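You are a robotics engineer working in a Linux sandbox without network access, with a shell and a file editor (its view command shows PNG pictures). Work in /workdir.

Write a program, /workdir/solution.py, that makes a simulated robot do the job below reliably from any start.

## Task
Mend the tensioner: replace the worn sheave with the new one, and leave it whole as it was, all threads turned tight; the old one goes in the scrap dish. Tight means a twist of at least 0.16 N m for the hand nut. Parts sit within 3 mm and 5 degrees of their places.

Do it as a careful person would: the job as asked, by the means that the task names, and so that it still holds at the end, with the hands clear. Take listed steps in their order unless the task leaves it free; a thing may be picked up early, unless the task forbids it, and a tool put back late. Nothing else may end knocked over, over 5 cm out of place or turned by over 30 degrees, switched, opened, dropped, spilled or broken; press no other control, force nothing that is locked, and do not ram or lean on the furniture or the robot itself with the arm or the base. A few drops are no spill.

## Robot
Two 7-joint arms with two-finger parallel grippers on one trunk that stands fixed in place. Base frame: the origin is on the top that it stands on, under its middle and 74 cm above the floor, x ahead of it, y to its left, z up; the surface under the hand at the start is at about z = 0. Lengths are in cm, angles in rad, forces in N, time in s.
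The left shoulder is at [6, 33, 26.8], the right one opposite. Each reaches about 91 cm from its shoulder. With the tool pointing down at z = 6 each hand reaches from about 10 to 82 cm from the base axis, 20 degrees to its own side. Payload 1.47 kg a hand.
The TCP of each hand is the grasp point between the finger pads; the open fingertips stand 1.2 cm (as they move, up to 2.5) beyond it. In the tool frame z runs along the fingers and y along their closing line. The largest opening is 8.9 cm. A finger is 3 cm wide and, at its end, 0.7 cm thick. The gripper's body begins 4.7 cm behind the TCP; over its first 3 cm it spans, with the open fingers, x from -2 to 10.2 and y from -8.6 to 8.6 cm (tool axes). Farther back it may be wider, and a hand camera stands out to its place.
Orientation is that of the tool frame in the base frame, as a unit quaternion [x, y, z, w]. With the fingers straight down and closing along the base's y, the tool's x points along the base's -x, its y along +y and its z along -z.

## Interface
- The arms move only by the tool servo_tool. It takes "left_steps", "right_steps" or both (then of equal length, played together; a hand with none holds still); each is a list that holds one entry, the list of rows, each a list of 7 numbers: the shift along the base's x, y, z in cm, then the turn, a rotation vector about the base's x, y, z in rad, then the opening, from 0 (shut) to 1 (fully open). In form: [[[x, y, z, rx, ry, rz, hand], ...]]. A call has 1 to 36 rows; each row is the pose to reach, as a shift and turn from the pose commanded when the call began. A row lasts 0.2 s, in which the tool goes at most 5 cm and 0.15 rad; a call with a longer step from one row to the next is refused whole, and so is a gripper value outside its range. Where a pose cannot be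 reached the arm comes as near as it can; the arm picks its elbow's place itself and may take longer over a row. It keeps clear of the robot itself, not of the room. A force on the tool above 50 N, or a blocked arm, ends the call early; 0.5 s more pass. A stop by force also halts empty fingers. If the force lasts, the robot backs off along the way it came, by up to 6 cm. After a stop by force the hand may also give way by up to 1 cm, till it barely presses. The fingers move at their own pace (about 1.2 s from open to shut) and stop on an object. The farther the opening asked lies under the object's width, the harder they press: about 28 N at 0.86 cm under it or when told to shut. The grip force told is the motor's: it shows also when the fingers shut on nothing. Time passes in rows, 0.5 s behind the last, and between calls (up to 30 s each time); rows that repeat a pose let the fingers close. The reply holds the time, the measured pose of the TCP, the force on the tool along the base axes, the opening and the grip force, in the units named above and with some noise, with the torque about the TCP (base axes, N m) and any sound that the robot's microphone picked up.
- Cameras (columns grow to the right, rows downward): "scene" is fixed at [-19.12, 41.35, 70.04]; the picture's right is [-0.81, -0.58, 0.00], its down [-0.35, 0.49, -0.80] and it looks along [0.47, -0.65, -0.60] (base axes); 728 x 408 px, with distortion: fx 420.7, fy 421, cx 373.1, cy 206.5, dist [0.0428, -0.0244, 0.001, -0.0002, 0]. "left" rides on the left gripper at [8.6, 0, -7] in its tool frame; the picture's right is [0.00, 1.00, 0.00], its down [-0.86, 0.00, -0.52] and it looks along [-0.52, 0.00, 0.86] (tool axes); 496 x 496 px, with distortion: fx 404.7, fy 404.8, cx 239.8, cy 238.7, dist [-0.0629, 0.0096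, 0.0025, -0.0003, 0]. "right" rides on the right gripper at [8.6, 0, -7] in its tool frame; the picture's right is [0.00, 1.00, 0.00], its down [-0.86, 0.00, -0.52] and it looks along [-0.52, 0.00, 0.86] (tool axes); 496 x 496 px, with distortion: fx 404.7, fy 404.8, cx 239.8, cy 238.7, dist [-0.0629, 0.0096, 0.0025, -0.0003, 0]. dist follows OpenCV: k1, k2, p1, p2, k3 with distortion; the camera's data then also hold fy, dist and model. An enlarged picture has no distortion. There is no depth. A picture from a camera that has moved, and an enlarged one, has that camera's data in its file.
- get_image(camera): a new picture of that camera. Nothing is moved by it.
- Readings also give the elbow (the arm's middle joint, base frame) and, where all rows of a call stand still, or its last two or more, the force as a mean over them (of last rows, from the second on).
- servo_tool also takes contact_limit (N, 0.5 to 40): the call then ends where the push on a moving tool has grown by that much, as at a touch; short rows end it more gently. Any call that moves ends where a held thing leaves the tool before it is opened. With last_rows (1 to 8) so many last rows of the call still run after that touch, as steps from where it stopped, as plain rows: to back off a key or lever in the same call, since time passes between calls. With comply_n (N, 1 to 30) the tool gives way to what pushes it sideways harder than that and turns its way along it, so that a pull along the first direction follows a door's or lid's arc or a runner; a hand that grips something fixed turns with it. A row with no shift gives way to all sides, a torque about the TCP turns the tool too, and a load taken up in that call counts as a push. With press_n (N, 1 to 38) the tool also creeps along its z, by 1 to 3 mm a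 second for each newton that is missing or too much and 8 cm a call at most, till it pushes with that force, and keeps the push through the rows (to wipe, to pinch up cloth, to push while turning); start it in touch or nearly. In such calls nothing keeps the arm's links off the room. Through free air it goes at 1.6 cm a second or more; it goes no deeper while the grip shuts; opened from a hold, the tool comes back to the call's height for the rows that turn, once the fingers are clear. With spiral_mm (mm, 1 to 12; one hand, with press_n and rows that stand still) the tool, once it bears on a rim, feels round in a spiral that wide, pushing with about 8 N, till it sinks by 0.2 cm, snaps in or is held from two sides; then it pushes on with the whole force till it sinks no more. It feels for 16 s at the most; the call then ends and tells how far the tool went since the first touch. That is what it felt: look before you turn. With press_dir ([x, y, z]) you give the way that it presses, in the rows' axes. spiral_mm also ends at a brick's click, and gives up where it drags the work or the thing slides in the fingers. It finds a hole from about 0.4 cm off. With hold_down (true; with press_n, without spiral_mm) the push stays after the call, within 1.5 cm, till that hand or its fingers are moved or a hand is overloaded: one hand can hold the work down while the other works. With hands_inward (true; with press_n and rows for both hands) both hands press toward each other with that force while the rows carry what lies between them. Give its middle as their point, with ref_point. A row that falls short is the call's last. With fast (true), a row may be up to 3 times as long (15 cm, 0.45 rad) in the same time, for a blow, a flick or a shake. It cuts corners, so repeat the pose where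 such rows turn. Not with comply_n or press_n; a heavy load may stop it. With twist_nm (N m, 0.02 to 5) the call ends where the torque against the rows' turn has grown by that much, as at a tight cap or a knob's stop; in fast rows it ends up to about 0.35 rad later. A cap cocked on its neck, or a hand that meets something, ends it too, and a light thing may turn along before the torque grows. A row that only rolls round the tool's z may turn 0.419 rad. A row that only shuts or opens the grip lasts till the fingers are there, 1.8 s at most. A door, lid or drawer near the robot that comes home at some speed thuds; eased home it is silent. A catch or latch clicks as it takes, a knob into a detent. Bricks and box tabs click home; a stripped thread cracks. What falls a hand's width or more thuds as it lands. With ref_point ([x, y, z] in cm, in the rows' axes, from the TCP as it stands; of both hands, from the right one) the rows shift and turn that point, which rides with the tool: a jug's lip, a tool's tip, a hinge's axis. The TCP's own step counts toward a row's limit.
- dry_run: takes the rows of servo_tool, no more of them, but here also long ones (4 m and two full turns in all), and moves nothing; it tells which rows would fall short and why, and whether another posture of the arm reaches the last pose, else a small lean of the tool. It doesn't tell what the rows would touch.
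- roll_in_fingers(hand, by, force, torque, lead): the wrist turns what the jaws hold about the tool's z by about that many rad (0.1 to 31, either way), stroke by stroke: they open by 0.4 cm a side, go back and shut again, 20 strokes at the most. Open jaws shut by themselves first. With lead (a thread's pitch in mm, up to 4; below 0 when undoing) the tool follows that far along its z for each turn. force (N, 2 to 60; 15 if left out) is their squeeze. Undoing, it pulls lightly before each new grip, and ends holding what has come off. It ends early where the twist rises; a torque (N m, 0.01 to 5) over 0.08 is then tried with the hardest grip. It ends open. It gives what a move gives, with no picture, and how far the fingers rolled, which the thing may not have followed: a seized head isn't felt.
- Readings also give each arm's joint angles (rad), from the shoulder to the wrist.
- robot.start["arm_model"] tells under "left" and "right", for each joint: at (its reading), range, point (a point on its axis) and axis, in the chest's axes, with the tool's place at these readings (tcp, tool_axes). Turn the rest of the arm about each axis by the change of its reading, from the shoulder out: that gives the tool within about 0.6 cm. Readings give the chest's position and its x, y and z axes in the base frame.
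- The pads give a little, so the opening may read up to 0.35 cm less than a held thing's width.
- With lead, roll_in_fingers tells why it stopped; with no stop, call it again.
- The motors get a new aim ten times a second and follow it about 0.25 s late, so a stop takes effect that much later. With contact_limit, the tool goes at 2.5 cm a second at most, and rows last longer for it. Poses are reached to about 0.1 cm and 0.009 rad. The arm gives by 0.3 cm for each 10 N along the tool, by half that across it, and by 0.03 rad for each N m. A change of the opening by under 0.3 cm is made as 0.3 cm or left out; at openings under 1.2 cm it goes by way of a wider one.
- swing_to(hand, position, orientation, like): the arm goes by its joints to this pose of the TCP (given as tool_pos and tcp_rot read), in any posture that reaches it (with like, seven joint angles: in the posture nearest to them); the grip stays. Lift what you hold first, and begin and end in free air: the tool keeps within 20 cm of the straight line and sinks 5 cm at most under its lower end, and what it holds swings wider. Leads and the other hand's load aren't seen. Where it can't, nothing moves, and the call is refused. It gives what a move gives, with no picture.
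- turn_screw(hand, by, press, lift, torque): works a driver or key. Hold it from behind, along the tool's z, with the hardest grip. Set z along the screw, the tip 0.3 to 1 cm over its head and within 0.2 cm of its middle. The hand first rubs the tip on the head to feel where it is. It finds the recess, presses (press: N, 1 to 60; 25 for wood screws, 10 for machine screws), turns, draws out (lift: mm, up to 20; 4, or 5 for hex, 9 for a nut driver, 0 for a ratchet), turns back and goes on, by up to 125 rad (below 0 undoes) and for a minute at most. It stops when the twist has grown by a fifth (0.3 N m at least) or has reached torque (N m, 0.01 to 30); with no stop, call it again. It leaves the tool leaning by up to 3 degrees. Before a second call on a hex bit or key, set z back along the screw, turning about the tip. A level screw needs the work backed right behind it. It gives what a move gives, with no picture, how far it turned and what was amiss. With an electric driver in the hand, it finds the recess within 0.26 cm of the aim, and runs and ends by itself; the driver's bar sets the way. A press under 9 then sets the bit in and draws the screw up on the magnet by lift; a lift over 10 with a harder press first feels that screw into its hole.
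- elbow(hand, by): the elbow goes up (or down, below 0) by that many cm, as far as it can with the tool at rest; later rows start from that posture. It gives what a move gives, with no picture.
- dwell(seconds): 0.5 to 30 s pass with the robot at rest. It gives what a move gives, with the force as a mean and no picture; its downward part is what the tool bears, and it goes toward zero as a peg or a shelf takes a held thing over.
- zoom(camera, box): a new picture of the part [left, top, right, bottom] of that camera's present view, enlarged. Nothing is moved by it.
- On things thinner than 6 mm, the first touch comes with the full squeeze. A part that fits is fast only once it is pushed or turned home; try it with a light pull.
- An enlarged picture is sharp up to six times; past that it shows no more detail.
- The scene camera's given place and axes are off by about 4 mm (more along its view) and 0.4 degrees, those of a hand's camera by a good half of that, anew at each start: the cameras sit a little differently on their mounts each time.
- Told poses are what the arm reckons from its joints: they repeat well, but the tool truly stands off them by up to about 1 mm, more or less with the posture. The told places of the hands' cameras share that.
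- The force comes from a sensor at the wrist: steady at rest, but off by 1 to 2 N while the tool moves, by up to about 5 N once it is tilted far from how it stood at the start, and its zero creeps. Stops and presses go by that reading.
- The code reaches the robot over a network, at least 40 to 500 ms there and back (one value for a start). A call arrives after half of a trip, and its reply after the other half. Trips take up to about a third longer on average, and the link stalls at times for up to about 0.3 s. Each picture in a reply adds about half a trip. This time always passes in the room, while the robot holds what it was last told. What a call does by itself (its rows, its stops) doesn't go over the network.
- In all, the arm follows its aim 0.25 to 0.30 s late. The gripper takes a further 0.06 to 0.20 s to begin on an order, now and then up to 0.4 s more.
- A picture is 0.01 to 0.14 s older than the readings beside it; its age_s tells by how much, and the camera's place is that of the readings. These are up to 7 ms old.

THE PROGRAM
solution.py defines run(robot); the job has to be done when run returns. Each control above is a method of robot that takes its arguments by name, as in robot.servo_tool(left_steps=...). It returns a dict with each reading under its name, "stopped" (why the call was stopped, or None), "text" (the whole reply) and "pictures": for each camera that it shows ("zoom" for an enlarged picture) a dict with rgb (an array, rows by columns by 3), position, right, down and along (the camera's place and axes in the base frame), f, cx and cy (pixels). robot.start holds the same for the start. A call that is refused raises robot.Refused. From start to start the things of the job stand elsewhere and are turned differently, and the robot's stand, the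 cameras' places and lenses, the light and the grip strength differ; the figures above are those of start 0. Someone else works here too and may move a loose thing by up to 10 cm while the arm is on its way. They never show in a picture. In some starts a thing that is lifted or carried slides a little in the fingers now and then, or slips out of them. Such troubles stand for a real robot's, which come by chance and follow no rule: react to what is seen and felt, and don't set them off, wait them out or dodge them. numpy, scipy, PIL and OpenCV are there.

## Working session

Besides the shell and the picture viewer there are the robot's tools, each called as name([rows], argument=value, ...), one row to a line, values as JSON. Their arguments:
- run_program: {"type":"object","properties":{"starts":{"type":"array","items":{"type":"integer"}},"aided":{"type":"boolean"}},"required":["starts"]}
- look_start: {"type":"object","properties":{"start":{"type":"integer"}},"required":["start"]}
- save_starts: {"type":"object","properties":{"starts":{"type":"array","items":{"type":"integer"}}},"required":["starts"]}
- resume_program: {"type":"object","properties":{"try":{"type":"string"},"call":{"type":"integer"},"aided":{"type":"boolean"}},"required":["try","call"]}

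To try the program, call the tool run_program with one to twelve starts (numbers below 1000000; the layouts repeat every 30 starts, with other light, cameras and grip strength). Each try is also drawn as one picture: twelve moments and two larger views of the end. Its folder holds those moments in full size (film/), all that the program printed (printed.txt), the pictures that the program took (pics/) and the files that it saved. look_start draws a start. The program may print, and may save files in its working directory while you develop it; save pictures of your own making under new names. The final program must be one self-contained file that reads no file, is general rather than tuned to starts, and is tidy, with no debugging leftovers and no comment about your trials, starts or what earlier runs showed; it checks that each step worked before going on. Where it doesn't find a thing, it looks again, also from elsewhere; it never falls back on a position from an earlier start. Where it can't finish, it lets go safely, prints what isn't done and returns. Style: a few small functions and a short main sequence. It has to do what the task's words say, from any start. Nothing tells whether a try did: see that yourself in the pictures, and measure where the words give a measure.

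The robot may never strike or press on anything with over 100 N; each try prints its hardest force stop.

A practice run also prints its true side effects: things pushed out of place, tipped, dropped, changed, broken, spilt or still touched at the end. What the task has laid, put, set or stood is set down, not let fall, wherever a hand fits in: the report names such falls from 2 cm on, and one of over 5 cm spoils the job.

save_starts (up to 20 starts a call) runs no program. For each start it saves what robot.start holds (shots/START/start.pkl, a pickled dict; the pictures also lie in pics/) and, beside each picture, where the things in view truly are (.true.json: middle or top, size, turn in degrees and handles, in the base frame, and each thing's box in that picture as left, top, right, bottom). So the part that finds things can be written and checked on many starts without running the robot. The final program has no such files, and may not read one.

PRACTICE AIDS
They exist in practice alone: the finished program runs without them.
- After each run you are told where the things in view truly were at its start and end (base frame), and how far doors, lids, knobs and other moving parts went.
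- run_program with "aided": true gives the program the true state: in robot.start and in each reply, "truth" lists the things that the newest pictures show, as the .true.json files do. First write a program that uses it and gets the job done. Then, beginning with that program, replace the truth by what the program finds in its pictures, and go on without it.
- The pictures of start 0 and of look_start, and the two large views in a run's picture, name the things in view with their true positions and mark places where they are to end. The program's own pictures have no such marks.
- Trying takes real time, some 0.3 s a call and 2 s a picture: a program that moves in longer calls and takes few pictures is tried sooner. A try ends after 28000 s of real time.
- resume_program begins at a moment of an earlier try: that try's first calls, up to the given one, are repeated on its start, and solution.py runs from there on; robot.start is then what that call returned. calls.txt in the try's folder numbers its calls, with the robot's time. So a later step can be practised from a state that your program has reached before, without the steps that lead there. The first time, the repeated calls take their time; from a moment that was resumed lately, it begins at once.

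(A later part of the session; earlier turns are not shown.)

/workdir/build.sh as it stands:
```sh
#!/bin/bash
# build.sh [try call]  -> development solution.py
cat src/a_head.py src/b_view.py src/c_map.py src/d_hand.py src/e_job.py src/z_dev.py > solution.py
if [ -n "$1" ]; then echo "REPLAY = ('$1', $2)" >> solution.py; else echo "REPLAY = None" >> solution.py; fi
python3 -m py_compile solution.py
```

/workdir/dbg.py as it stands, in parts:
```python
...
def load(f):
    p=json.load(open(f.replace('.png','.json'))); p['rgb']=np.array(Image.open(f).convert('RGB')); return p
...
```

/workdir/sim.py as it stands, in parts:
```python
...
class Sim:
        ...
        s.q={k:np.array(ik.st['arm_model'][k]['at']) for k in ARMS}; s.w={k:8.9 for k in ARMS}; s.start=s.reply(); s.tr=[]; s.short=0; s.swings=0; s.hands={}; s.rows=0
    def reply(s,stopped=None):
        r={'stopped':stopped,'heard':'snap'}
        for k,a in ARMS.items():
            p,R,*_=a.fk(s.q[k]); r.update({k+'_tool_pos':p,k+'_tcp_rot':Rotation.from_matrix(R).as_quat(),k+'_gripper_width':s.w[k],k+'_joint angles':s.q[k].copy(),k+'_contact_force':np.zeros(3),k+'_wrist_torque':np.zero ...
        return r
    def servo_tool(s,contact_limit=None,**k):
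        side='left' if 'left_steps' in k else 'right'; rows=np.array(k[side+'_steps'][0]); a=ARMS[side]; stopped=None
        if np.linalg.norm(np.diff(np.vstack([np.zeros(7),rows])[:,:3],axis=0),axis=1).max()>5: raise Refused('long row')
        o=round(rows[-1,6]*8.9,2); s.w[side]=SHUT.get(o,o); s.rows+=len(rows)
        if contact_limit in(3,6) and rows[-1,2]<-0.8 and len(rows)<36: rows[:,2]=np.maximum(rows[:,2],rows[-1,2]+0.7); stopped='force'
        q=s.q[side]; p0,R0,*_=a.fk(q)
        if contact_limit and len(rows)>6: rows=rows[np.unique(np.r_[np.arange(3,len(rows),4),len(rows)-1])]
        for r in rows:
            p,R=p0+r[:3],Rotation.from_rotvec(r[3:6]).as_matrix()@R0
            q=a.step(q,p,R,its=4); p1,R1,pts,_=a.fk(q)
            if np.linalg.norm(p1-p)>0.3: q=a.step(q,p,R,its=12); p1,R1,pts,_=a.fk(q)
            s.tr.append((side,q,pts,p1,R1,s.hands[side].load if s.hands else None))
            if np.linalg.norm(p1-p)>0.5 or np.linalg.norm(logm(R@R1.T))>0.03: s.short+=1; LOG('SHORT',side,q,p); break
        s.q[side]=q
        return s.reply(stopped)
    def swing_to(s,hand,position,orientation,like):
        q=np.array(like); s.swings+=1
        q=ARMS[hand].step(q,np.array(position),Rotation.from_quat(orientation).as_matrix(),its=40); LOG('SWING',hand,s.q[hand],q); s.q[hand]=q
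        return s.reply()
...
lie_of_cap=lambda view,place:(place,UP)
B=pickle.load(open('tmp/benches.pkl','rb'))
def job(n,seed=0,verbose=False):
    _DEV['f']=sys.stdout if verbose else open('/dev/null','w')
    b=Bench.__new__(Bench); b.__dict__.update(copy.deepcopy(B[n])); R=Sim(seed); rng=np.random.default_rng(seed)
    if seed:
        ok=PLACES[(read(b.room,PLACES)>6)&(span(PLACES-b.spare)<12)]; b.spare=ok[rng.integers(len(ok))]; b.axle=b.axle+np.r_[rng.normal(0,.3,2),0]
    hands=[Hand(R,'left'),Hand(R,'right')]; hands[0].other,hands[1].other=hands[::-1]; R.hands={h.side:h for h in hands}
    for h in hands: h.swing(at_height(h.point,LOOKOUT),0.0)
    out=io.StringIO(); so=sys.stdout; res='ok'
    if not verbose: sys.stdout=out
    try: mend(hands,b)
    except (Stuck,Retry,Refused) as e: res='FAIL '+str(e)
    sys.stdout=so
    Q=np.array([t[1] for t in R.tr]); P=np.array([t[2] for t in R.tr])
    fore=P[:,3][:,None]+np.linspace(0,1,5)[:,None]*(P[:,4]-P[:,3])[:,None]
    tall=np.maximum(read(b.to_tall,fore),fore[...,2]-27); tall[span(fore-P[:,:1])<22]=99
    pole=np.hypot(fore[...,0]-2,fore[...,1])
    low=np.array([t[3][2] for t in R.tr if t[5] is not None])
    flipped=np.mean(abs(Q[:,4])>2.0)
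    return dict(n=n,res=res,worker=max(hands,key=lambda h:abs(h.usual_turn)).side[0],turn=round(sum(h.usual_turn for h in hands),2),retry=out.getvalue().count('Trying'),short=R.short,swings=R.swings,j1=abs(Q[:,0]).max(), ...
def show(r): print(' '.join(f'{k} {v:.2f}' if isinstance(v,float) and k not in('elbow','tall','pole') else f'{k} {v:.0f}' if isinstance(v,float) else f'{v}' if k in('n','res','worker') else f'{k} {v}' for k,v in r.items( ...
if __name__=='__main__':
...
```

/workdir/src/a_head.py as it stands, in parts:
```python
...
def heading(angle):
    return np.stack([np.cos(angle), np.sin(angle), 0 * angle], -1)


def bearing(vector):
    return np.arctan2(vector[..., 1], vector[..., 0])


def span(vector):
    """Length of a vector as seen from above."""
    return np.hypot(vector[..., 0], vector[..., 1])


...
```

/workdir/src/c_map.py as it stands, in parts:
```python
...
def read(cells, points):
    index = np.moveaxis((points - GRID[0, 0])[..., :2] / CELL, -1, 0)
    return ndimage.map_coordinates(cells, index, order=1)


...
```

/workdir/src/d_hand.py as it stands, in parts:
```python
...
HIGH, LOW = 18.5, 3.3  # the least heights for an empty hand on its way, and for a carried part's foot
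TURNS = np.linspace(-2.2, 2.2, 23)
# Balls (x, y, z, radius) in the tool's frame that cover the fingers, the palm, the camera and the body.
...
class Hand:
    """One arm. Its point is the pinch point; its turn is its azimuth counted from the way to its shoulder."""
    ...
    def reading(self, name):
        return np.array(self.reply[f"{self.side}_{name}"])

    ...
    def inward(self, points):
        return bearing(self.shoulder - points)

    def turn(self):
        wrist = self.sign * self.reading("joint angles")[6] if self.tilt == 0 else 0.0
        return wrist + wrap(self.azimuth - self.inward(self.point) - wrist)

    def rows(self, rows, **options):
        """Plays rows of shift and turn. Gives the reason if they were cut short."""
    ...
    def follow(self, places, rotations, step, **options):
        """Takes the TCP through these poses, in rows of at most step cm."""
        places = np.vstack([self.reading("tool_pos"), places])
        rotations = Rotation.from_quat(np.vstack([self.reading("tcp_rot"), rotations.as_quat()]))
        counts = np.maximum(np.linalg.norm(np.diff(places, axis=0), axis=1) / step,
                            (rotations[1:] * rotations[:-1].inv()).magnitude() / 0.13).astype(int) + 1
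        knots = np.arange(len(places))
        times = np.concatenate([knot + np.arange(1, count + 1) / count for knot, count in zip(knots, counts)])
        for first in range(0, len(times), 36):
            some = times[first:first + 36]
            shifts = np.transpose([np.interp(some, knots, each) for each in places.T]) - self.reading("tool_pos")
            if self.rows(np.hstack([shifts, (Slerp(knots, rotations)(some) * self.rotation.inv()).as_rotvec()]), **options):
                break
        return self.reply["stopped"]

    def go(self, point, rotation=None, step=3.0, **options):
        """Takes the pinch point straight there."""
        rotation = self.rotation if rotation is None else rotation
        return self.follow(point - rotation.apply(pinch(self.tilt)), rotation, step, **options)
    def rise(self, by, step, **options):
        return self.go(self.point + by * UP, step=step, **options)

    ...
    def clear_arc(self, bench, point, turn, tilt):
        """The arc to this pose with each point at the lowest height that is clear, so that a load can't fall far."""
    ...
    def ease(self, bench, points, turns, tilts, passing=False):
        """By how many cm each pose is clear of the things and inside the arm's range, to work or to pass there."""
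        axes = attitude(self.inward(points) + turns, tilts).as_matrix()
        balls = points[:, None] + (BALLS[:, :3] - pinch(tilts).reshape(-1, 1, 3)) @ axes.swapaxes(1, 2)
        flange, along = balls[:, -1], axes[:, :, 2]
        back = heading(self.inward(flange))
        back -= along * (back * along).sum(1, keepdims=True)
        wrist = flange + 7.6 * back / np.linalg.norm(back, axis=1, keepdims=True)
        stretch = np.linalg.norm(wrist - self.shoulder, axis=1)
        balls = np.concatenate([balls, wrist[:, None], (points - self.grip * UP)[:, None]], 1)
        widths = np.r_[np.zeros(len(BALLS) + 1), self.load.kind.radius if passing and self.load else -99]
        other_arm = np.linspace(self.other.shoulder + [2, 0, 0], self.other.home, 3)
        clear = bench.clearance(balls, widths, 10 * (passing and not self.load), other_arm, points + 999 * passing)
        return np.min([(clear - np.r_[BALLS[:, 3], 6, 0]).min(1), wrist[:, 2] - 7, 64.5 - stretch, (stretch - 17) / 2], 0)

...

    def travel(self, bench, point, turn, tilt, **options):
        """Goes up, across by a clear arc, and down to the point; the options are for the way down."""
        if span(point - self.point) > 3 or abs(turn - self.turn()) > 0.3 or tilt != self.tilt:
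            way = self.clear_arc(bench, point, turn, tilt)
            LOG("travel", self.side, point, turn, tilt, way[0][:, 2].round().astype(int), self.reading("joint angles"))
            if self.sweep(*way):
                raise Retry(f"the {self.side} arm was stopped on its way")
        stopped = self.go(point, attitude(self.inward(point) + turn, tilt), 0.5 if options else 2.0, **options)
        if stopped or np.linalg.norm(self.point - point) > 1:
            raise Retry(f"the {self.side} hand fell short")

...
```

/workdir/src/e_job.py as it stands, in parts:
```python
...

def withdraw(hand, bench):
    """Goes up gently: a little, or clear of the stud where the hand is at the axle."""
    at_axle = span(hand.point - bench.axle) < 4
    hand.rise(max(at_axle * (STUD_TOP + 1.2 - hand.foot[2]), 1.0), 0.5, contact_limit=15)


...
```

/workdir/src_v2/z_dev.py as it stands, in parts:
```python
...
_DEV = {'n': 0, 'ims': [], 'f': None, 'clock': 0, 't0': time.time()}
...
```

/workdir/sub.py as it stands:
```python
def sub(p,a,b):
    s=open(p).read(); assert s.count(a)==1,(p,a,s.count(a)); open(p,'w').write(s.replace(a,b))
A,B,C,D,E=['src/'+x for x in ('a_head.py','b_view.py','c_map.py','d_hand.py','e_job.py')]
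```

```bash
cd /workdir && cp -r src src_v3a && cat > tmp/ed2.py <<'EOF'
from sub import *
sub(D,'''            some = times[first:first + 36]
            shifts = np.transpose([np.interp(some, knots, each) for each in places.T]) - self.reading("tool_pos")
            if self.rows(np.hstack([shifts, (Slerp(knots, rotations)(some) * self.rotation.inv()).as_rotvec()]), **options):
                break
        return self.reply["stopped"]
''','''            some = times[first:first + 36]
            aims = np.transpose([np.interp(some, knots, each) for each in places.T])
            turns = (Slerp(knots, rotations)(some) * self.rotation.inv()).as_rotvec()
            if self.rows(np.hstack([aims - self.reading("tool_pos"), turns]), **options):
                break
            if np.linalg.norm(aims[-1] - self.reading("tool_pos")) > 1.5 or "out of reach" in self.reply["text"]:
                return "out of reach"
        return self.reply["stopped"]
''')
sub(D,'''        stretch = np.linalg.norm(wrist - self.shoulder, axis=1)
''','''        stretch = np.linalg.norm(wrist - self.shoulder, axis=1)
        forearm = (np.arccos(np.minimum((stretch ** 2 + 344) / (70.2 * stretch), 1)) + 0.22
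                   - np.arcsin((wrist[:, 2] - self.shoulder[2]) / stretch))
        bend = np.arctan2(-along[:, 2], -(along * heading(self.inward(flange))).sum(1)) - forearm
''')
sub(D,'''wrist[:, 2] - 7, 64.5 - stretch, (stretch - 17) / 2], 0)''','''wrist[:, 2] - 7, 64.5 - stretch, (stretch - 17) / 2,
                       BEND[0] * bend + BEND[1 + passing]], 0)''')
sub(D,'''TURNS = np''','''BEND = [10, 0, 0]
TWIST = [0.8, 1.8]
TURNS = np''')
sub(D,'''    def travel(self''','''    def straighten(self):
        """Where the arm's joints have wound up or flipped, goes up and swings them back to the plain posture."""
        joints = self.reading("joint angles")
        if abs(joints[2]) > TWIST[0] or abs(joints[4]) > TWIST[1]:
            self.rise(max(FREE_AIR - self.point[2], 0), 3.0)
            plain = [-self.sign * bearing(self.point - self.shoulder), 0, 0, 2, 0, 1.3, self.sign * self.turn()]
            self.reply = self.robot.swing_to(hand=self.side, position=list(self.reading("tool_pos")),
                                             orientation=list(self.reading("tcp_rot")), like=list(map(float, plain)))

    def travel(self''')
sub(D,'''            way = self.clear_arc(bench, point, turn, tilt)
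''','''            if not self.load:
                self.straighten()
            way = self.clear_arc(bench, point, turn, tilt)
''')
sub(D,'''TURNS = np.linspace(-2.2''','''FREE_AIR = 35.0
TURNS = np.linspace(-2.2''')
sub(E,'''    withdraw(hand, bench)


def carry''','''    withdraw(hand, bench)
    hand.straighten()


def carry''')
EOF
PYTHONPATH=. python3 tmp/ed2.py; ./build.sh; sed -i "s/r={'stopped':stopped,'heard':'snap'}/r={'stopped':stopped,'heard':'snap','text':text}/; s/def reply(s,stopped=None):/def reply(s,stopped=None,text=''):/; s/s.short+=1; LOG('SHORT',side,q,p); break/s.short+=1; LOG('SHORT',side,q,p); s.q[side]=q; return s.reply(None,'out of reach')/" sim.py
sed -i "s/^B=pickle.load/import os; exec(os.environ.get('X',''))\nB=pickle.load/" sim.py
export OMP_NUM_THREADS=1 OPENBLAS_NUM_THREADS=1; X='BEND[:]=[0,9,9]' python3 sim.py; echo; python3 sim.py
```

```text
0 ok l turn 0.41 retry 0 short 0 swings 5 j1 2.75 j3 2.30 j5 2.65 j6 -1.11 j7 2.54 flip 0.04 elbow 45 tall 13 pole 7 high 108 rows 2589
1 ok l turn 0.45 retry 2 short 2 swings 7 j1 3.05 j3 2.02 j5 2.12 j6 -1.46 j7 2.58 flip 0.01 elbow 28 tall 1 pole 2 high 126 rows 2702
2 ok r turn -1.54 retry 0 short 0 swings 6 j1 2.31 j3 2.30 j5 1.19 j6 0.37 j7 2.89 flip 0.00 elbow 33 tall 11 pole 12 high 59 rows 2460
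3 ok r turn 1.03 retry 0 short 0 swings 1 j1 1.08 j3 1.00 j5 1.54 j6 0.43 j7 2.67 flip 0.00 elbow 49 tall 12 pole 12 high 0 rows 2221
5 ok l turn -0.44 retry 0 short 0 swings 3 j1 1.46 j3 1.19 j5 2.74 j6 -1.20 j7 2.51 flip 0.06 elbow 46 tall 6 pole 17 high 0 rows 2153
6 ok r turn -2.04 retry 0 short 0 swings 6 j1 2.65 j3 1.83 j5 1.71 j6 -0.08 j7 3.05 flip 0.00 elbow 41 tall 10 pole 4 high 34 rows 2616
7 ok r turn -1.49 retry 1 short 1 swings 6 j1 3.03 j3 2.13 j5 3.05 j6 -1.48 j7 2.80 flip 0.03 elbow 24 tall 0 pole 7 high 30 rows 2435
8 ok r turn -1.48 retry 0 short 0 swings 3 j1 2.02 j3 1.97 j5 1.51 j6 0.38 j7 2.58 flip 0.00 elbow 14 tall 0 pole 5 high 77 rows 2375
9 ok l turn -0.46 retry 0 short 0 swings 3 j1 2.84 j3 2.31 j5 2.73 j6 -1.07 j7 2.64 flip 0.02 elbow 34 tall 14 pole 21 high 0 rows 2135
10 ok r turn -1.51 retry 0 short 0 swings 4 j1 3.03 j3 2.24 j5 1.58 j6 -0.30 j7 2.84 flip 0.00 elbow 34 tall 10 pole 10 high 30 rows 2422
11 ok l turn 0.16 retry 2 short 2 swings 10 j1 3.05 j3 3.02 j5 2.32 j6 -0.43 j7 2.52 flip 0.00 elbow 34 tall 7 pole 4 high 104 rows 2726
12 ok r turn -1.73 retry 0 short 0 swings 4 j1 3.05 j3 2.86 j5 1.32 j6 0.22 j7 2.97 flip 0.00 elbow 27 tall 9 pole 6 high 0 rows 2357
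13 ok l turn 0.50 retry 0 short 0 swings 4 j1 2.78 j3 2.40 j5 2.18 j6 -0.53 j7 2.54 flip 0.01 elbow 17 tall 0 pole 10 high 23 rows 2524
14 ok l turn 0.10 retry 2 short 2 swings 9 j1 3.05 j3 3.03 j5 3.05 j6 -0.90 j7 3.05 flip 0.06 elbow 26 tall 0 pole 8 high 70 rows 3155
15 ok l turn -0.42 retry 0 short 0 swings 2 j1 2.25 j3 1.90 j5 2.16 j6 -0.03 j7 2.51 flip 0.01 elbow 43 tall 14 pole 20 high 0 rows 2138
16 ok l turn 0.43 retry 2 short 2 swings 8 j1 2.98 j3 2.36 j5 2.82 j6 -1.13 j7 3.05 flip 0.05 elbow 35 tall 1 pole 10 high 147 rows 2787
17 ok l turn 0.46 retry 2 short 4 swings 8 j1 3.02 j3 2.60 j5 3.05 j6 -1.61 j7 3.04 flip 0.06 elbow 36 tall 6 pole 6 high 55 rows 2864
18 ok r turn -1.66 retry 0 short 0 swings 8 j1 2.53 j3 2.26 j5 2.87 j6 -0.94 j7 2.94 flip 0.01 elbow 14 tall 0 pole 1 high 52 rows 2645
19 ok l turn -0.43 retry 0 short 0 swings 1 j1 1.63 j3 1.54 j5 2.09 j6 -0.26 j7 2.47 flip 0.01 elbow 44 tall 14 pole 18 high 0 rows 2165
20 ok l turn 0.09 retry 0 short 0 swings 4 j1 2.32 j3 2.44 j5 2.20 j6 -1.20 j7 2.88 flip 0.00 elbow 40 tall 3 pole 8 high 69 rows 2693
21 FAIL the sheave can't be brought to its place l turn 0.13 retry 14 short 14 swings 6 j1 3.03 j3 1.94 j5 1.64 j6 -0.85 j7 2.45 flip 0.00 elbow 31 tall 10 pole 8 high 65 rows 1851
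22 ok l turn -0.41 retry 0 short 0 swings 2 j1 1.27 j3 1.39 j5 2.38 j6 -1.10 j7 2.64 flip 0.02 elbow 45 tall 10 pole 23 high 0 rows 2145
23 ok l turn 0.07 retry 3 short 3 swings 8 j1 2.93 j3 2.80 j5 3.02 j6 -1.08 j7 3.00 flip 0.07 elbow 36 tall 10 pole 4 high 48 rows 2922
24 ok l turn 0.04 retry 0 short 0 swings 3 j1 2.91 j3 2.35 j5 1.57 j6 -0.57 j7 2.45 flip 0.00 elbow 38 tall 5 pole 8 high 81 rows 2564
25 ok l turn -0.42 retry 0 short 0 swings 5 j1 2.65 j3 2.81 j5 3.05 j6 -1.25 j7 2.66 flip 0.10 elbow 45 tall 6 pole 20 high 0 rows 2180
26 ok l turn 0.45 retry 3 short 3 swings 8 j1 3.04 j3 2.22 j5 3.05 j6 -1.65 j7 3.05 flip 0.04 elbow 21 tall 6 pole 3 high 91 rows 2757
27 FAIL the sheave can't be brought to its place l turn 0.43 retry 13 short 13 swings 5 j1 3.05 j3 2.09 j5 2.84 j6 -1.65 j7 2.80 flip 0.04 elbow 31 tall 9 pole 8 high 43 rows 1925
28 FAIL the sheave can't be brought to its place r turn -2.04 retry 10 short 10 swings 11 j1 3.03 j3 1.84 j5 1.09 j6 -0.38 j7 2.78 flip 0.00 elbow 44 tall 12 pole 10 high 0 rows 1668
29 ok r turn -1.66 retry 0 short 0 swings 4 j1 2.48 j3 1.80 j5 1.29 j6 0.07 j7 2.98 flip 0.00 elbow 26 tall 9 pole 11 high 20 rows 2395

0 ok r turn -1.31 retry 0 short 0 swings 5 j1 2.57 j3 1.89 j5 1.44 j6 0.40 j7 2.90 flip 0.00 elbow 21 tall 0 pole 9 high 106 rows 2578
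1 ok l turn 0.75 retry 0 short 0 swings 2 j1 1.74 j3 1.72 j5 1.61 j6 -0.02 j7 2.67 flip 0.00 elbow 21 tall 0 pole 1 high 73 rows 2541
2 ok r turn -1.54 retry 0 short 0 swings 7 j1 3.04 j3 2.70 j5 1.14 j6 0.34 j7 2.79 flip 0.00 elbow 26 tall 2 pole 10 high 35 rows 2541
3 ok r turn 1.03 retry 0 short 0 swings 1 j1 1.08 j3 1.07 j5 1.40 j6 0.43 j7 2.64 flip 0.00 elbow 47 tall 12 pole 14 high 0 rows 2263
5 ok l turn -0.84 retry 0 short 0 swings 0 j1 1.08 j3 0.55 j5 1.11 j6 0.44 j7 2.63 flip 0.00 elbow 43 tall 12 pole 23 high 0 rows 2102
6 ok r turn -2.04 retry 0 short 0 swings 5 j1 2.91 j3 1.95 j5 1.66 j6 -0.01 j7 3.05 flip 0.00 elbow 25 tall 7 pole 4 high 46 rows 2648
7 ok r turn -1.49 retry 0 short 0 swings 5 j1 2.33 j3 1.84 j5 1.34 j6 0.38 j7 2.75 flip 0.00 elbow 19 tall 0 pole 1 high 48 rows 2435
8 ok r turn -1.48 retry 0 short 0 swings 4 j1 1.97 j3 1.97 j5 1.20 j6 0.50 j7 2.87 flip 0.00 elbow 14 tall 0 pole 5 high 99 rows 2420
9 ok l turn -0.86 retry 0 short 0 swings 0 j1 1.08 j3 0.60 j5 1.10 j6 0.35 j7 2.46 flip 0.00 elbow 34 tall 12 pole 23 high 0 rows 2127
10 ok r turn -1.51 retry 0 short 0 swings 6 j1 3.01 j3 2.73 j5 1.28 j6 0.16 j7 2.91 flip 0.00 elbow 42 tall 9 pole 13 high 19 rows 2500
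11 ok r turn -2.11 retry 0 short 0 swings 4 j1 3.05 j3 1.97 j5 1.83 j6 0.36 j7 2.97 flip 0.00 elbow 14 tall 0 pole 1 high 61 rows 2491
12 ok r turn -1.73 retry 0 short 0 swings 3 j1 1.58 j3 2.28 j5 1.16 j6 0.25 j7 2.90 flip 0.00 elbow 27 tall 9 pole 11 high 0 rows 2327
13 ok l turn 0.90 retry 0 short 0 swings 0 j1 1.61 j3 0.61 j5 1.22 j6 0.39 j7 2.67 flip 0.00 elbow 46 tall 10 pole 11 high 30 rows 2494
14 ok r turn -2.07 retry 10 short 12 swings 4 j1 3.05 j3 2.16 j5 1.56 j6 0.18 j7 2.85 flip 0.00 elbow 26 tall 6 pole 6 high 12 rows 2623
15 ok l turn -0.82 retry 0 short 0 swings 0 j1 1.08 j3 0.52 j5 1.14 j6 0.48 j7 2.48 flip 0.00 elbow 42 tall 11 pole 23 high 0 rows 2111
16 ok l turn 0.93 retry 0 short 0 swings 1 j1 1.91 j3 0.83 j5 1.23 j6 0.40 j7 2.74 flip 0.00 elbow 37 tall 3 pole 10 high 78 rows 2520
17 ok r turn -1.37 retry 0 short 0 swings 6 j1 2.73 j3 1.88 j5 1.08 j6 -0.06 j7 3.03 flip 0.00 elbow 41 tall 10 pole 13 high 71 rows 2695
18 ok r turn -1.66 retry 1 short 1 swings 7 j1 2.16 j3 1.90 j5 1.63 j6 0.38 j7 3.05 flip 0.00 elbow 14 tall 0 pole 1 high 70 rows 2683
19 ok l turn -0.83 retry 0 short 0 swings 0 j1 1.08 j3 0.52 j5 1.15 j6 0.47 j7 2.52 flip 0.00 elbow 43 tall 11 pole 23 high 0 rows 2131
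20 FAIL the sheave can't be brought to its place r turn -2.08 retry 13 short 14 swings 4 j1 3.05 j3 2.14 j5 1.74 j6 0.07 j7 2.90 flip 0.00 elbow 26 tall 9 pole 3 high 0 rows 2090
21 FAIL the link can't be brought to its place r turn -2.05 retry 22 short 22 swings 4 j1 2.11 j3 2.10 j5 1.46 j6 0.04 j7 2.82 flip 0.00 elbow 14 tall 0 pole 5 high 21 rows 2495
22 ok l turn -0.81 retry 0 short 0 swings 0 j1 1.08 j3 0.52 j5 1.14 j6 0.45 j7 2.54 flip 0.00 elbow 36 tall 11 pole 23 high 0 rows 2100
23 ok r turn -2.06 retry 0 short 0 swings 1 j1 1.97 j3 1.79 j5 1.35 j6 0.54 j7 3.05 flip 0.00 elbow 42 tall 11 pole 2 high 0 rows 2356
24 ok r turn -2.09 retry 0 short 0 swings 6 j1 3.02 j3 1.86 j5 1.66 j6 0.07 j7 3.05 flip 0.00 elbow 36 tall 9 pole 2 high 0 rows 2576
25 ok l turn -0.82 retry 0 short 0 swings 0 j1 1.08 j3 0.61 j5 1.18 j6 0.48 j7 2.53 flip 0.00 elbow 41 tall 10 pole 23 high 0 rows 2136
26 ok l turn 0.75 retry 0 short 2 swings 1 j1 3.05 j3 1.70 j5 2.00 j6 0.43 j7 2.66 flip 0.00 elbow 23 tall 0 pole 13 high 65 rows 2618
27 ok r turn -1.29 retry 0 short 0 swings 8 j1 3.05 j3 2.39 j5 1.28 j6 -0.02 j7 2.69 flip 0.00 elbow 33 tall 6 pole 6 high 38 rows 2711
28 ok r turn -2.04 retry 0 short 0 swings 5 j1 3.05 j3 2.54 j5 1.13 j6 -0.02 j7 2.80 flip 0.00 elbow 44 tall 11 pole 7 high 0 rows 2559
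29 ok r turn -1.66 retry 0 short 0 swings 5 j1 2.72 j3 1.93 j5 1.11 j6 0.23 j7 3.03 flip 0.00 elbow 19 tall 9 pole 10 high 21 rows 2501
```

```bash
cd /workdir && cat >> sim.py <<'EOF'
EOF
python3 - <<'EOF'
s=open('/workdir/sim.py').read()
s=s.replace("B=pickle.load(open('tmp/benches.pkl','rb'))","""B=pickle.load(open('tmp/benches.pkl','rb'))
_travel=Hand.travel; BAD=[]
def travel(s,bench,point,turn,tilt,**k):
    R=s.robot; i=len(R.tr); a=(s.point.round(),round(s.turn(),1),s.tilt,R.q[s.side].round(1)); ld=s.load.kind.name if s.load else '-'; sh=R.short
    try: _travel(s,bench,point,turn,tilt,**k)
    finally:
        if len(R.tr)>i:
            Q=np.array([t[1] for t in R.tr[i:]]); P=np.array([t[2] for t in R.tr[i:]])
            fore=P[:,3][:,None]+np.linspace(0,1,5)[:,None]*(P[:,4]-P[:,3])[:,None]
            tall=np.maximum(read(bench.to_tall,fore),fore[...,2]-27); tall[span(fore-P[:,:1])<22]=99
            pole=np.hypot(fore[...,0]-2,fore[...,1]).min()
            why=[f'{n}={v:.1f}' for n,v,b in(('elbow',P[:,3,2].min(),P[:,3,2].min()<30),('tall',tall.min(),tall.min()<6),('pole',pole,pole<8.5),('jmax',abs(Q[:,[0,2,4,6]]).max(),abs(Q[:,[0,2,4,6]]).max()>2.95),('j5',abs(Q[:,4]).max(),abs(Q[:,4]).max()>2.2),('short',R.short-sh,R.short>sh)) if b]
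            if why: BAD.append(f'     {s.side[0]} {ld:6s} {a[0]} {a[1]} {a[2]} -> {point.round()} {turn:.1f} {tilt} q {a[3]} -> {Q[-1].round(1)} '+' '.join(why))
Hand.travel=travel""")
s=s.replace("    _DEV['f']=sys.stdout if verbose","    BAD.clear(); _DEV['f']=sys.stdout if verbose")
s=s.replace("rows=R.rows)","rows=R.rows,bad=len(BAD),more=''.join('\\n'+x for x in BAD[:int(os.environ.get('N',0))]))").replace("('n','res','worker')","('n','res','worker','more')")
open('/workdir/sim.py','w').write(s)
EOF
export OMP_NUM_THREADS=1 OPENBLAS_NUM_THREADS=1; N=4 X='BEND[:]=[10,2,2];TWIST[:]=[0.3,1.3]' python3 sim.py | sed 's/  */ /g; s/\. / /g' | cut -c1-200
```

```text
0 ok l turn 0.61 retry 0 short 0 swings 9 j1 1.64 j3 2.06 j5 1.77 j6 -0.08 j7 2.61 flip 0.00 elbow 19 tall 0 pole 0 high 109 rows 2902 bad 5 
 l sheave [13 5 1.] -1.4 0.62 -> [ 28 -15 18.] 0.6 0.62 q [ 1.3 -0 -0.3 2.8 0.9 0.8 -2.6] -> [-0.3 -0.5 1.5 2.4 0.2 0.4 0.6] pole=8.2
 l - [ 28 -15 9.] 0.6 0.62 -> [42 39 3.] 1.2 0.62 q [-0.6 -0.5 1.9 2.4 0.3 0.1 0.7] -> [ 0.4 0 -0.3 2.6 -1 0.7 2.4] pole=8.1
 r - [ 11 -62 43.] 0.0 0.0 -> [30 -1 3.] -2.0 0.62 q [-1.6 -0.5 0.1 1.9 0.1 1.8 -0.1] -> [-0.7 -1.8 1.5 2.1 1.1 1.6 1.4] elbow=21.7 tall=0.0 pole=0.1
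 r spacer [30 -2 0.] -2.0 0.62 -> [33 2 3.] -0.8 0.62 q [-0.7 -1.8 1.6 2.1 1.1 1.6 1.4] -> [-0.4 -1.8 1.7 2.5 1.7 1.1 0.2] elbow=19.9 tall=0.0 pole=1.0
1 ok l turn 0.65 retry 0 short 0 swings 6 j1 1.71 j3 2.02 j5 1.35 j6 0.11 j7 2.64 flip 0.00 elbow 33 tall 6 pole 5 high 110 rows 2649 bad 3 
 r sheave [ 28 -34 1.] 1.8 0.62 -> [ 28 -50 5.] -1.6 0.62 q [ 0.8 -0.4 -1.4 2.8 0.2 0.8 -2.4] -> [-1.6 -1.2 1.6 2.7 0.8 1 1.4] tall=5.5 pole=5.1
 l sheave [24 26 1.] 2.2 0.62 -> [ 28 -15 18.] 0.7 0.62 q [-0.7 -1.2 1.7 2.7 0.8 1.3 1.8] -> [-0.3 -0.7 1.5 2.3 0.6 0.5 0.4] pole=5.1
 l - [ 28 -15 9.] 0.7 0.62 -> [35 33 3.] 1.6 0.62 q [-0.6 -0.7 1.9 2.4 0.7 0.2 0.4] -> [ 0.6 -0.1 -0.2 2.7 -0.7 0.9 2.6] pole=5.0
2 ok r turn -1.54 retry 0 short 0 swings 11 j1 2.32 j3 1.95 j5 1.13 j6 0.31 j7 2.62 flip 0.00 elbow 35 tall 11 pole 8 high 35 rows 2592 bad 0 
3 ok r turn 1.03 retry 0 short 0 swings 6 j1 1.25 j3 1.57 j5 1.52 j6 0.41 j7 2.65 flip 0.00 elbow 49 tall 12 pole 12 high 0 rows 2262 bad 0 
5 ok l turn -0.54 retry 0 short 0 swings 2 j1 1.08 j3 0.57 j5 1.44 j6 0.25 j7 2.46 flip 0.00 elbow 44 tall 11 pole 23 high 0 rows 2113 bad 0 
6 ok r turn -2.04 retry 0 short 0 swings 10 j1 2.89 j3 1.95 j5 1.56 j6 0.15 j7 3.05 flip 0.00 elbow 14 tall 0 pole 1 high 46 rows 2665 bad 15 
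 r cap [ 23 -11 16.] -2.0 0.0 -> [18 6 4.] -1.6 0.0 q [-0.2 -1.1 0.9 2.6 0.8 1.4 1.3] -> [-0.4 -0.8 1.7 2.4 1.1 1 0.9] pole=4.9
 r - [18 6 3.] -1.6 0.0 -> [ 23 -10 16.] -2.0 0.0 q [-0.4 -0.8 1.7 2.4 1.1 1 0.9] -> [ 1 -0.6 -0.1 2.7 -0.1 1 2.1] pole=5.3
 r spacer [ 23 -11 16.] -2.0 0.62 -> [15 0 3.] -2.4 0.62 q [ 1.1 -0.2 0.2 2.4 -0.4 1.4 2.5] -> [ 1.2 0.3 0.3 2.2 -0.4 1.2 2.9] pole=7.4
 r - [15 -0 3.] -2.4 0.62 -> [ 23 -10 11.] -2.0 0.62 q [ 1.2 0.3 0.3 2.2 -0.4 1.2 2.9] -> [ 1.1 -0.1 0.2 2.5 -0.4 1.3 2.6] pole=6.1
7 ok r turn -1.49 retry 0 short 0 swings 8 j1 1.61 j3 2.38 j5 1.53 j6 0.07 j7 2.65 flip 0.00 elbow 13 tall 0 pole 5 high 48 rows 2419 bad 5 
 r cap [ 28 -20 16.] -1.5 0.0 -> [18 3 4.] -1.5 0.0 q [-0.3 -1 0.7 2.7 0.6 1.3 0.9] -> [-0.4 -0.6 1.6 2.5 0.9 0.8 0.9] pole=8.4
 r sheave [ 28 -20 17.] -1.5 0.62 -> [ 29 -55 5.] 1.4 0.62 q [ 0.8 -0.6 0.2 2.7 -0.5 1.3 2.1] -> [ 0.2 -2 -1.6 2.6 -1.3 1.6 -0.9] elbow=13.9 tall=0.0
 r - [ 29 -55 16.] 1.4 0.62 -> [29 2 4.] -1.0 0.62 q [ 0.5 -1.9 -1.2 2.5 -1 1.6 -0.7] -> [-0.3 -1.7 1.7 2.5 1.5 1 0.4] elbow=19.9 tall=0.0 pole=4.8
 r sheave [29 3 1.] -1.0 0.62 -> [ 28 -20 18.] -1.5 0.62 q [-0.3 -1.7 1.8 2.5 1.5 1 0.5] -> [-0.4 -1.7 1.1 2.7 0.7 1.5 0.9] elbow=22.8 tall=0.0 pole=5.5
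8 ok r turn -1.48 retry 0 short 0 swings 5 j1 1.76 j3 1.97 j5 1.27 j6 0.33 j7 2.58 flip 0.00 elbow 14 tall 0 pole 5 high 53 rows 2384 bad 6 
 r cap [ 23 -15 16.] -1.5 0.0 -> [24 10 4.] -1.5 0.0 q [-0.1 -1.1 0.8 2.7 0.7 1.4 0.8] -> [-0.8 -0.8 1.9 2.2 0.9 1 0.8] pole=5.4
 r - [24 10 3.] -1.5 0.0 -> [ 23 -15 16.] -1.5 0.0 q [-0.8 -0.8 1.9 2.2 1 1 0.8] -> [ 1 -0.8 -0.1 2.8 -0.1 1.1 1.6] pole=5.9
 r sheave [ 23 -15 17.] -1.5 0.62 -> [ 24 -50 5.] 1.8 0.62 q [ 0.9 -0.7 0.4 2.8 -0.3 1.2 2 ] -> [ 0.2 -2 -1.6 2.6 -1.2 1.8 -1.2] elbow=14.2 tall=0.0
 r - [ 24 -50 16.] 1.8 0.62 -> [16 0 4.] 2.2 0.62 q [ 0.4 -1.9 -1.1 2.5 -0.8 1.8 -1 ] -> [ 0.2 0.3 0.8 2.3 0.2 1.1 -2.5] elbow=20.6 tall=0.0
9 ok l turn -0.56 retry 0 short 0 swings 3 j1 1.19 j3 0.77 j5 1.37 j6 0.24 j7 2.45 flip 0.00 elbow 34 tall 13 pole 22 high 0 rows 2157 bad 0 
10 ok r turn -1.51 retry 0 short 0 swings 8 j1 2.83 j3 1.95 j5 1.28 j6 0.03 j7 2.93 flip 0.00 elbow 42 tall 9 pole 14 high 39 rows 2561 bad 0 
11 ok r turn -2.11 retry 1 short 1 swings 10 j1 3.05 j3 1.79 j5 1.96 j6 0.35 j7 2.96 flip 0.00 elbow 14 tall 0 pole 1 high 111 rows 2695 bad 16 
 r link [26 -5 16.] -0.9 0.0 -> [-6 15 3.] -1.7 0.0 q [ 0.9 -0.4 0 2.5 0 1 0.9] -> [ 1.5 0.4 0.4 2.1 -0.2 0.7 1.9] pole=0.5
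 r - [-6 15 3.] -1.7 0.0 -> [23 -5 14.] -2.1 0.62 q [ 1.5 0.4 0.4 2.1 -0.2 0.7 1.9] -> [ 1.5 -0 -0.2 2.3 -0.4 1.4 2.6] pole=2.7
 r spacer [23 -5 16.] -2.1 0.62 -> [ 8 12 3.] -1.7 0.62 q [ 1.6 -0.1 -0.2 2.3 -0.4 1.5 2.6] -> [ 1.8 0.4 -0 2.1 -0.7 1 2.4] pole=1.2
 r - [ 8 12 3.] -1.7 0.62 -> [23 -5 11.] -2.1 0.62 q [ 1.8 0.4 -0 2.1 -0.7 1 2.4] -> [ 1.6 0 -0.3 2.3 -0.4 1.3 2.6] pole=1.2
12 ok r turn -1.73 retry 0 short 0 swings 8 j1 1.71 j3 2.23 j5 1.23 j6 0.16 j7 2.68 flip 0.00 elbow 27 tall 9 pole 11 high 7 rows 2432 bad 0 
13 ok l turn 0.70 retry 0 short 0 swings 6 j1 1.57 j3 1.87 j5 1.38 j6 0.06 j7 2.60 flip 0.00 elbow 45 tall 12 pole 10 high 27 rows 2532 bad 0 
14 ok r turn -2.07 retry 9 short 12 swings 11 j1 1.86 j3 1.41 j5 1.60 j6 0.58 j7 2.86 flip 0.00 elbow 28 tall 3 pole 8 high 12 rows 2698 bad 12 
 r - [52 21 3.] -1.3 0.62 -> [23 -6 8.] -2.1 0.62 q [ 0.7 1.1 0.6 1 -1.2 1.3 1.9] -> [ 1.1 1.2 0 0.1 -0.7 1.9 1.4] short=2.0
 r - [48 18 32.] -1.4 0.62 -> [23 -6 8.] -2.1 0.62 q [ 1.1 1.1 0 0.1 -0.7 1.9 1.4] -> [ 1.1 1.1 0.1 0.1 -0.8 2 1.4] short=1.0
 r - [47 18 32.] -1.5 0.62 -> [23 -6 8.] -2.1 0.62 q [ 1.1 1.1 0.1 0.1 -0.8 2 1.5] -> [ 1.2 1.2 0.2 0 -0.9 2 1.5] short=1.0
 r - [45 17 32.] -1.5 0.62 -> [23 -6 8.] -2.1 0.62 q [ 1.2 1.1 0.2 0.1 -0.9 2 1.5] -> [ 1.2 1.2 0.2 -0 -0.9 2.1 1.5] short=1.0
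15 ok l turn -0.52 retry 0 short 0 swings 2 j1 1.09 j3 0.64 j5 1.35 j6 0.25 j7 2.50 flip 0.00 elbow 43 tall 11 pole 23 high 0 rows 2113 bad 0 
16 ok l turn 0.73 retry 0 short 0 swings 9 j1 1.58 j3 1.87 j5 1.36 j6 0.09 j7 2.60 flip 0.00 elbow 43 tall 11 pole 9 high 72 rows 2637 bad 0 
17 ok r turn -1.37 retry 0 short 0 swings 7 j1 2.73 j3 1.88 j5 1.23 j6 -0.06 j7 2.85 flip 0.00 elbow 17 tall 0 pole 8 high 92 rows 2694 bad 2 
 r sheave [13 -3 1.] 1.4 0.62 -> [ 28 -15 18.] -1.4 0.62 q [ 0.4 0 0.6 2.7 0.9 0.8 -2.5] -> [-0.4 -1.8 1.1 2.6 0.9 1.6 0.7] elbow=20.4 tall=0.0
 r - [ 28 -15 9.] -1.4 0.62 -> [ 18 -65 3.] -1.4 0.62 q [-0.2 -1.9 1.5 2.7 1.1 1.5 0.8] -> [-0.1 0 -0.8 2.6 -0.9 0.8 2.4] elbow=18.6 tall=0.0 pole=7.7
18 ok r turn -1.66 retry 0 short 0 swings 12 j1 2.53 j3 1.94 j5 1.69 j6 0.00 j7 2.93 flip 0.00 elbow 14 tall 0 pole 6 high 52 rows 2643 bad 6 
 r cap [ 23 -21 16.] -1.7 0.0 -> [15 3 4.] -1.7 0.0 q [-0.2 -1.3 0.7 2.8 0.6 1.5 1 ] -> [-0.2 -0.9 1.6 2.5 1.1 1.1 0.9] pole=6.2
 r - [15 3 3.] -1.7 0.0 -> [ 23 -21 16.] -1.7 0.0 q [-0.2 -0.9 1.6 2.5 1.1 1.1 0.9] -> [ 0.9 -1 -0.2 2.9 -0.2 1.2 1.9] pole=6.6
 r spacer [ 23 -21 16.] -1.7 0.62 -> [32 -6 3.] -1.7 0.62 q [ 0.1 -1.2 1 2.8 0.3 1.4 1.5] -> [-0.6 -1 1.8 2.4 0.5 0.9 1.6] pole=7.4
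 r - [31 -6 3.] -1.7 0.62 -> [ 23 -21 11.] -1.7 0.62 q [-0.6 -1 1.8 2.4 0.5 0.8 1.6] -> [ 1 -0.6 0.2 2.9 -0.4 1.2 2.4] pole=7.9
19 ok l turn -0.53 retry 0 short 0 swings 5 j1 1.42 j3 0.61 j5 1.41 j6 0.32 j7 2.46 flip 0.00 elbow 44 tall 13 pole 13 high 0 rows 2218 bad 0 
20 ok l turn -0.41 retry 0 short 0 swings 12 j1 2.63 j3 2.36 j5 1.78 j6 -0.21 j7 2.56 flip 0.00 elbow 34 tall 2 pole 15 high 69 rows 2682 bad 1 
 r sheave [51 34 1.] -0.0 0.62 -> [ 24 -40 5.] 2.2 0.62 q [ 0.7 1.2 0.4 1.1 -0.7 0.4 0.4] -> [-2.6 1.2 1.6 2.7 -0.7 1.4 -1.8] tall=2.3
21 FAIL the link can't be brought to its place r turn -2.05 retry 20 short 27 swings 12 j1 1.83 j3 1.64 j5 1.55 j6 0.15 j7 2.74 flip 0.00 elbow 14 tall 0 pole 1 high 21 rows 2271 bad 24 
 r - [45 25 3.] -2.0 0.0 -> [23 -5 14.] -2.0 0.62 q [ 1.1 1.1 -0.3 0.9 0.3 1.2 1.9] -> [ 1 1 -0 0.5 0 1.6 2 ] short=2.0
 r - [43 25 22.] -2.1 0.62 -> [23 -5 14.] -2.0 0.62 q [ 1 1 -0 0.4 0 1.7 2 ] -> [ 1 1.1 -0.1 0.3 -0 1.8 2.1] short=1.0
 r - [43 24 23.] -2.1 0.62 -> [23 -5 14.] -2.0 0.62 q [ 1 1 -0.1 0.4 -0 1.8 2.1] -> [ 1.1 1.1 -0.2 0.4 -0 1.8 2 ] short=1.0
 r - [42 23 23.] -2.1 0.62 -> [23 -5 14.] -2.0 0.62 q [ 1.1 1 -0.2 0.4 -0 1.8 2 ] -> [ 1.2 1 -0.3 0.4 -0 1.8 2 ] short=1.0
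22 ok l turn -0.51 retry 0 short 0 swings 2 j1 1.08 j3 0.64 j5 1.34 j6 0.27 j7 2.45 flip 0.00 elbow 41 tall 12 pole 23 high 0 rows 2119 bad 0 
23 ok r turn -2.06 retry 0 short 0 swings 6 j1 1.97 j3 1.79 j5 1.47 j6 0.50 j7 3.05 flip 0.00 elbow 42 tall 11 pole 2 high 0 rows 2378 bad 7 
 r cap [ 23 -10 16.] -2.1 0.0 -> [16 9 4.] -2.1 0.0 q [-0.2 -1.1 0.9 2.6 0.8 1.4 1.3] -> [-0.5 -0.9 1.7 2.3 1.1 1.1 1.3] pole=2.3
 r - [16 9 3.] -2.1 0.0 -> [ 23 -10 16.] -2.1 0.0 q [-0.5 -0.9 1.7 2.3 1.1 1.1 1.3] -> [ 1.1 -0.6 -0.2 2.7 -0.1 1 2.2] pole=2.5
 r sheave [ 23 -10 17.] -2.1 0.62 -> [ 20 -26 4.] -2.9 0.62 q [ 1.1 -0.2 0.2 2.4 -0.4 1.5 2.5] -> [ 0.5 -0.2 0.1 2.8 -0.1 1.2 3 ] jmax=3.0
 r - [ 19 -26 4.] -2.9 0.62 -> [ 23 -10 9.] -2.1 0.62 q [ 0.5 -0.2 0.2 2.8 -0.1 1.2 3 ] -> [ 0.8 -0.1 0.4 2.5 -0.4 1.2 2.6] jmax=3.0
24 ok l turn 0.64 retry 0 short 0 swings 9 j1 3.05 j3 1.92 j5 2.05 j6 -0.01 j7 2.74 flip 0.00 elbow 35 tall 11 pole 1 high 27 rows 2544 bad 5 
 l spacer [ 23 -10 16.] 0.6 0.62 -> [ 8 -14 3.] 1.4 0.62 q [ 1.2 -0.2 0.1 2.5 -0.9 0.5 1.5] -> [ 1.5 0.4 0.3 2.2 -0.9 1 2.4] pole=1.5
 l - [ 8 -13 3.] 1.4 0.62 -> [ 23 -10 8.] 0.6 0.62 q [ 1.5 0.4 0.3 2.2 -0.9 1 2.4] -> [ 1.4 0 -0.1 2.5 -1.3 0.4 1.9] pole=1.8
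 l sheave [34 4 1.] 1.2 0.62 -> [ 23 -10 18.] 0.6 0.62 q [-0.7 -0.8 1.9 2.6 0.5 0.4 1.3] -> [ 0.2 -0.6 1.2 2.6 0.3 0.4 0.6] pole=7.7
 l - [ 23 -10 9.] 0.6 0.62 -> [ 8 -14 3.] -0.8 0.62 q [-0.2 -0.5 1.6 2.6 0.2 0.1 0.7] -> [ 3.1 -1 -1.9 2.5 -1.3 0.4 -0.2] pole=6.8 jmax=3.1
25 ok l turn -0.52 retry 0 short 0 swings 3 j1 2.55 j3 3.05 j5 1.37 j6 -0.06 j7 2.45 flip 0.00 elbow 44 tall 13 pole 18 high 0 rows 2162 bad 2 
 l sheave [62 17 1.] 0.8 0.62 -> [55 2 18.] -0.5 0.62 q [-1.9 -0.8 2.3 2.1 0.2 0.2 1 ] -> [-2.5 -0.1 3.1 2.1 0.8 0.5 -1.2] jmax=3.1
 l - [55 2 9.] -0.5 0.62 -> [ 32 -12 3.] -1.2 0.62 q [-2.5 -0.3 3 2.1 1.2 0.4 -1.6] -> [ 0.7 0.4 0.1 2.1 0.9 0.7 -2.1] jmax=3.0
26 ok l turn 0.65 retry 0 short 0 swings 5 j1 1.64 j3 2.04 j5 1.38 j6 -0.09 j7 2.79 flip 0.00 elbow 47 tall 9 pole 7 high 70 rows 2668 bad 2 
 l sheave [18 19 1.] -2.2 0.62 -> [ 28 -15 18.] 0.6 0.62 q [ 1.3 -0.1 -0.8 2.8 0.3 1 -2.8] -> [-0.3 -0.5 1.5 2.3 0.3 0.4 0.6] pole=7.3
 l - [ 28 -15 9.] 0.6 0.62 -> [33 24 3.] 1.8 0.62 q [-0.6 -0.6 1.9 2.4 0.3 0.1 0.6] -> [ 0.7 -0 -0 2.6 -0.6 1 2.6] pole=7.3
27 ok l turn 0.63 retry 0 short 0 swings 7 j1 1.95 j3 2.05 j5 1.51 j6 -0.10 j7 2.75 flip 0.00 elbow 44 tall 12 pole 7 high 32 rows 2739 bad 6 
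 l link [ 31 -15 16.] 1.1 0.0 -> [ 10 -12 3.] 0.6 0.0 q [ 1 0.3 0.1 1.8 -0 1.1 1.1] -> [ 1.2 0.2 0.3 2.3 -0.1 0.6 0.7] pole=8.4
 l - [ 11 -12 3.] 0.6 0.0 -> [ 28 -15 14.] 0.6 0.62 q [ 1.2 0.2 0.3 2.3 -0.1 0.6 0.7] -> [ 0.9 0.1 0.3 2.3 -1 0.5 1.5] pole=7.8
 l spacer [12 8 0.] -1.6 0.62 -> [ 28 -15 17.] 0.6 0.62 q [ 1.3 -0 -0.3 2.8 0.8 0.8 -2.7] -> [-0.3 -0.6 1.6 2.4 0.4 0.4 0.5] pole=6.9
 l - [ 28 -15 10.] 0.6 0.62 -> [38 18 4.] 1.0 0.62 q [-0.6 -0.6 1.9 2.4 0.4 0.2 0.6] -> [ 0.7 -0.1 0 2.8 -1.2 0.6 2.3] pole=6.9
28 ok r turn -2.04 retry 0 short 0 swings 10 j1 3.04 j3 2.19 j5 1.13 j6 -0.16 j7 2.91 flip 0.00 elbow 44 tall 11 pole 7 high 0 rows 2584 bad 3 
 r sheave [18 9 1.] 1.0 0.62 -> [ 23 -10 18.] -2.0 0.62 q [ 2.9 -0.8 -2 2.6 -0.3 0.2 -1.2] -> [-0 -0.7 1.2 2.4 0.1 1.4 2 ] pole=7.5
 r spacer [ 10 -61 0.] -1.6 0.62 -> [ 23 -10 17.] -2.0 0.62 q [ 0.8 -0.2 -1.9 2.7 -1 1 2.8] -> [ 3 0.8 -1.9 2.4 0.2 1.4 1.9] pole=8.3 jmax=3.0
 r - [ 23 -10 10.] -2.0 0.62 -> [ 24 -27 4.] -2.2 0.62 q [ 2.9 0.8 -1.7 2.5 0.3 1.2 2 ] -> [ 0.8 -0.2 -0.1 2.8 -0.4 1.1 2.8] pole=7.4 jmax=3.0
29 ok r turn -1.66 retry 0 short 0 swings 7 j1 2.48 j3 1.84 j5 1.42 j6 0.07 j7 2.68 flip 0.00 elbow 14 tall 9 pole 6 high 39 rows 2479 bad 4 
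 r spacer [ 23 -25 16.] -1.7 0.62 -> [ 20 -10 3.] -2.5 0.62 q [ 0.1 -1.2 0.9 2.8 0.2 1.4 1.7] -> [-0.4 -0.8 1.7 2.5 0.5 1.2 2.2] pole=6.2
 r - [ 19 -11 3.] -2.5 0.62 -> [ 23 -25 8.] -1.7 0.62 q [-0.4 -0.8 1.7 2.5 0.5 1.2 2.2] -> [ 1.1 -0.6 -0.1 2.9 -0.5 1.2 2.6] pole=6.5
 r - [ 23 -25 9.] -1.7 0.62 -> [ 19 -11 3.] 1.4 0.62 q [ 0.1 -1.1 1.1 2.9 0.4 1.2 1.8] -> [ 1.7 -2 -1.7 2.8 -1.3 1.6 -1 ] elbow=14.4
 r spacer [ 20 -10 0.] 1.4 0.62 -> [ 23 -25 17.] -1.7 0.62 q [ 1.7 -2 -1.8 2.8 -1.4 1.5 -1 ] -> [ 0.7 -0.8 0.3 2.8 -0.3 1.4 2.2] elbow=14.2
```

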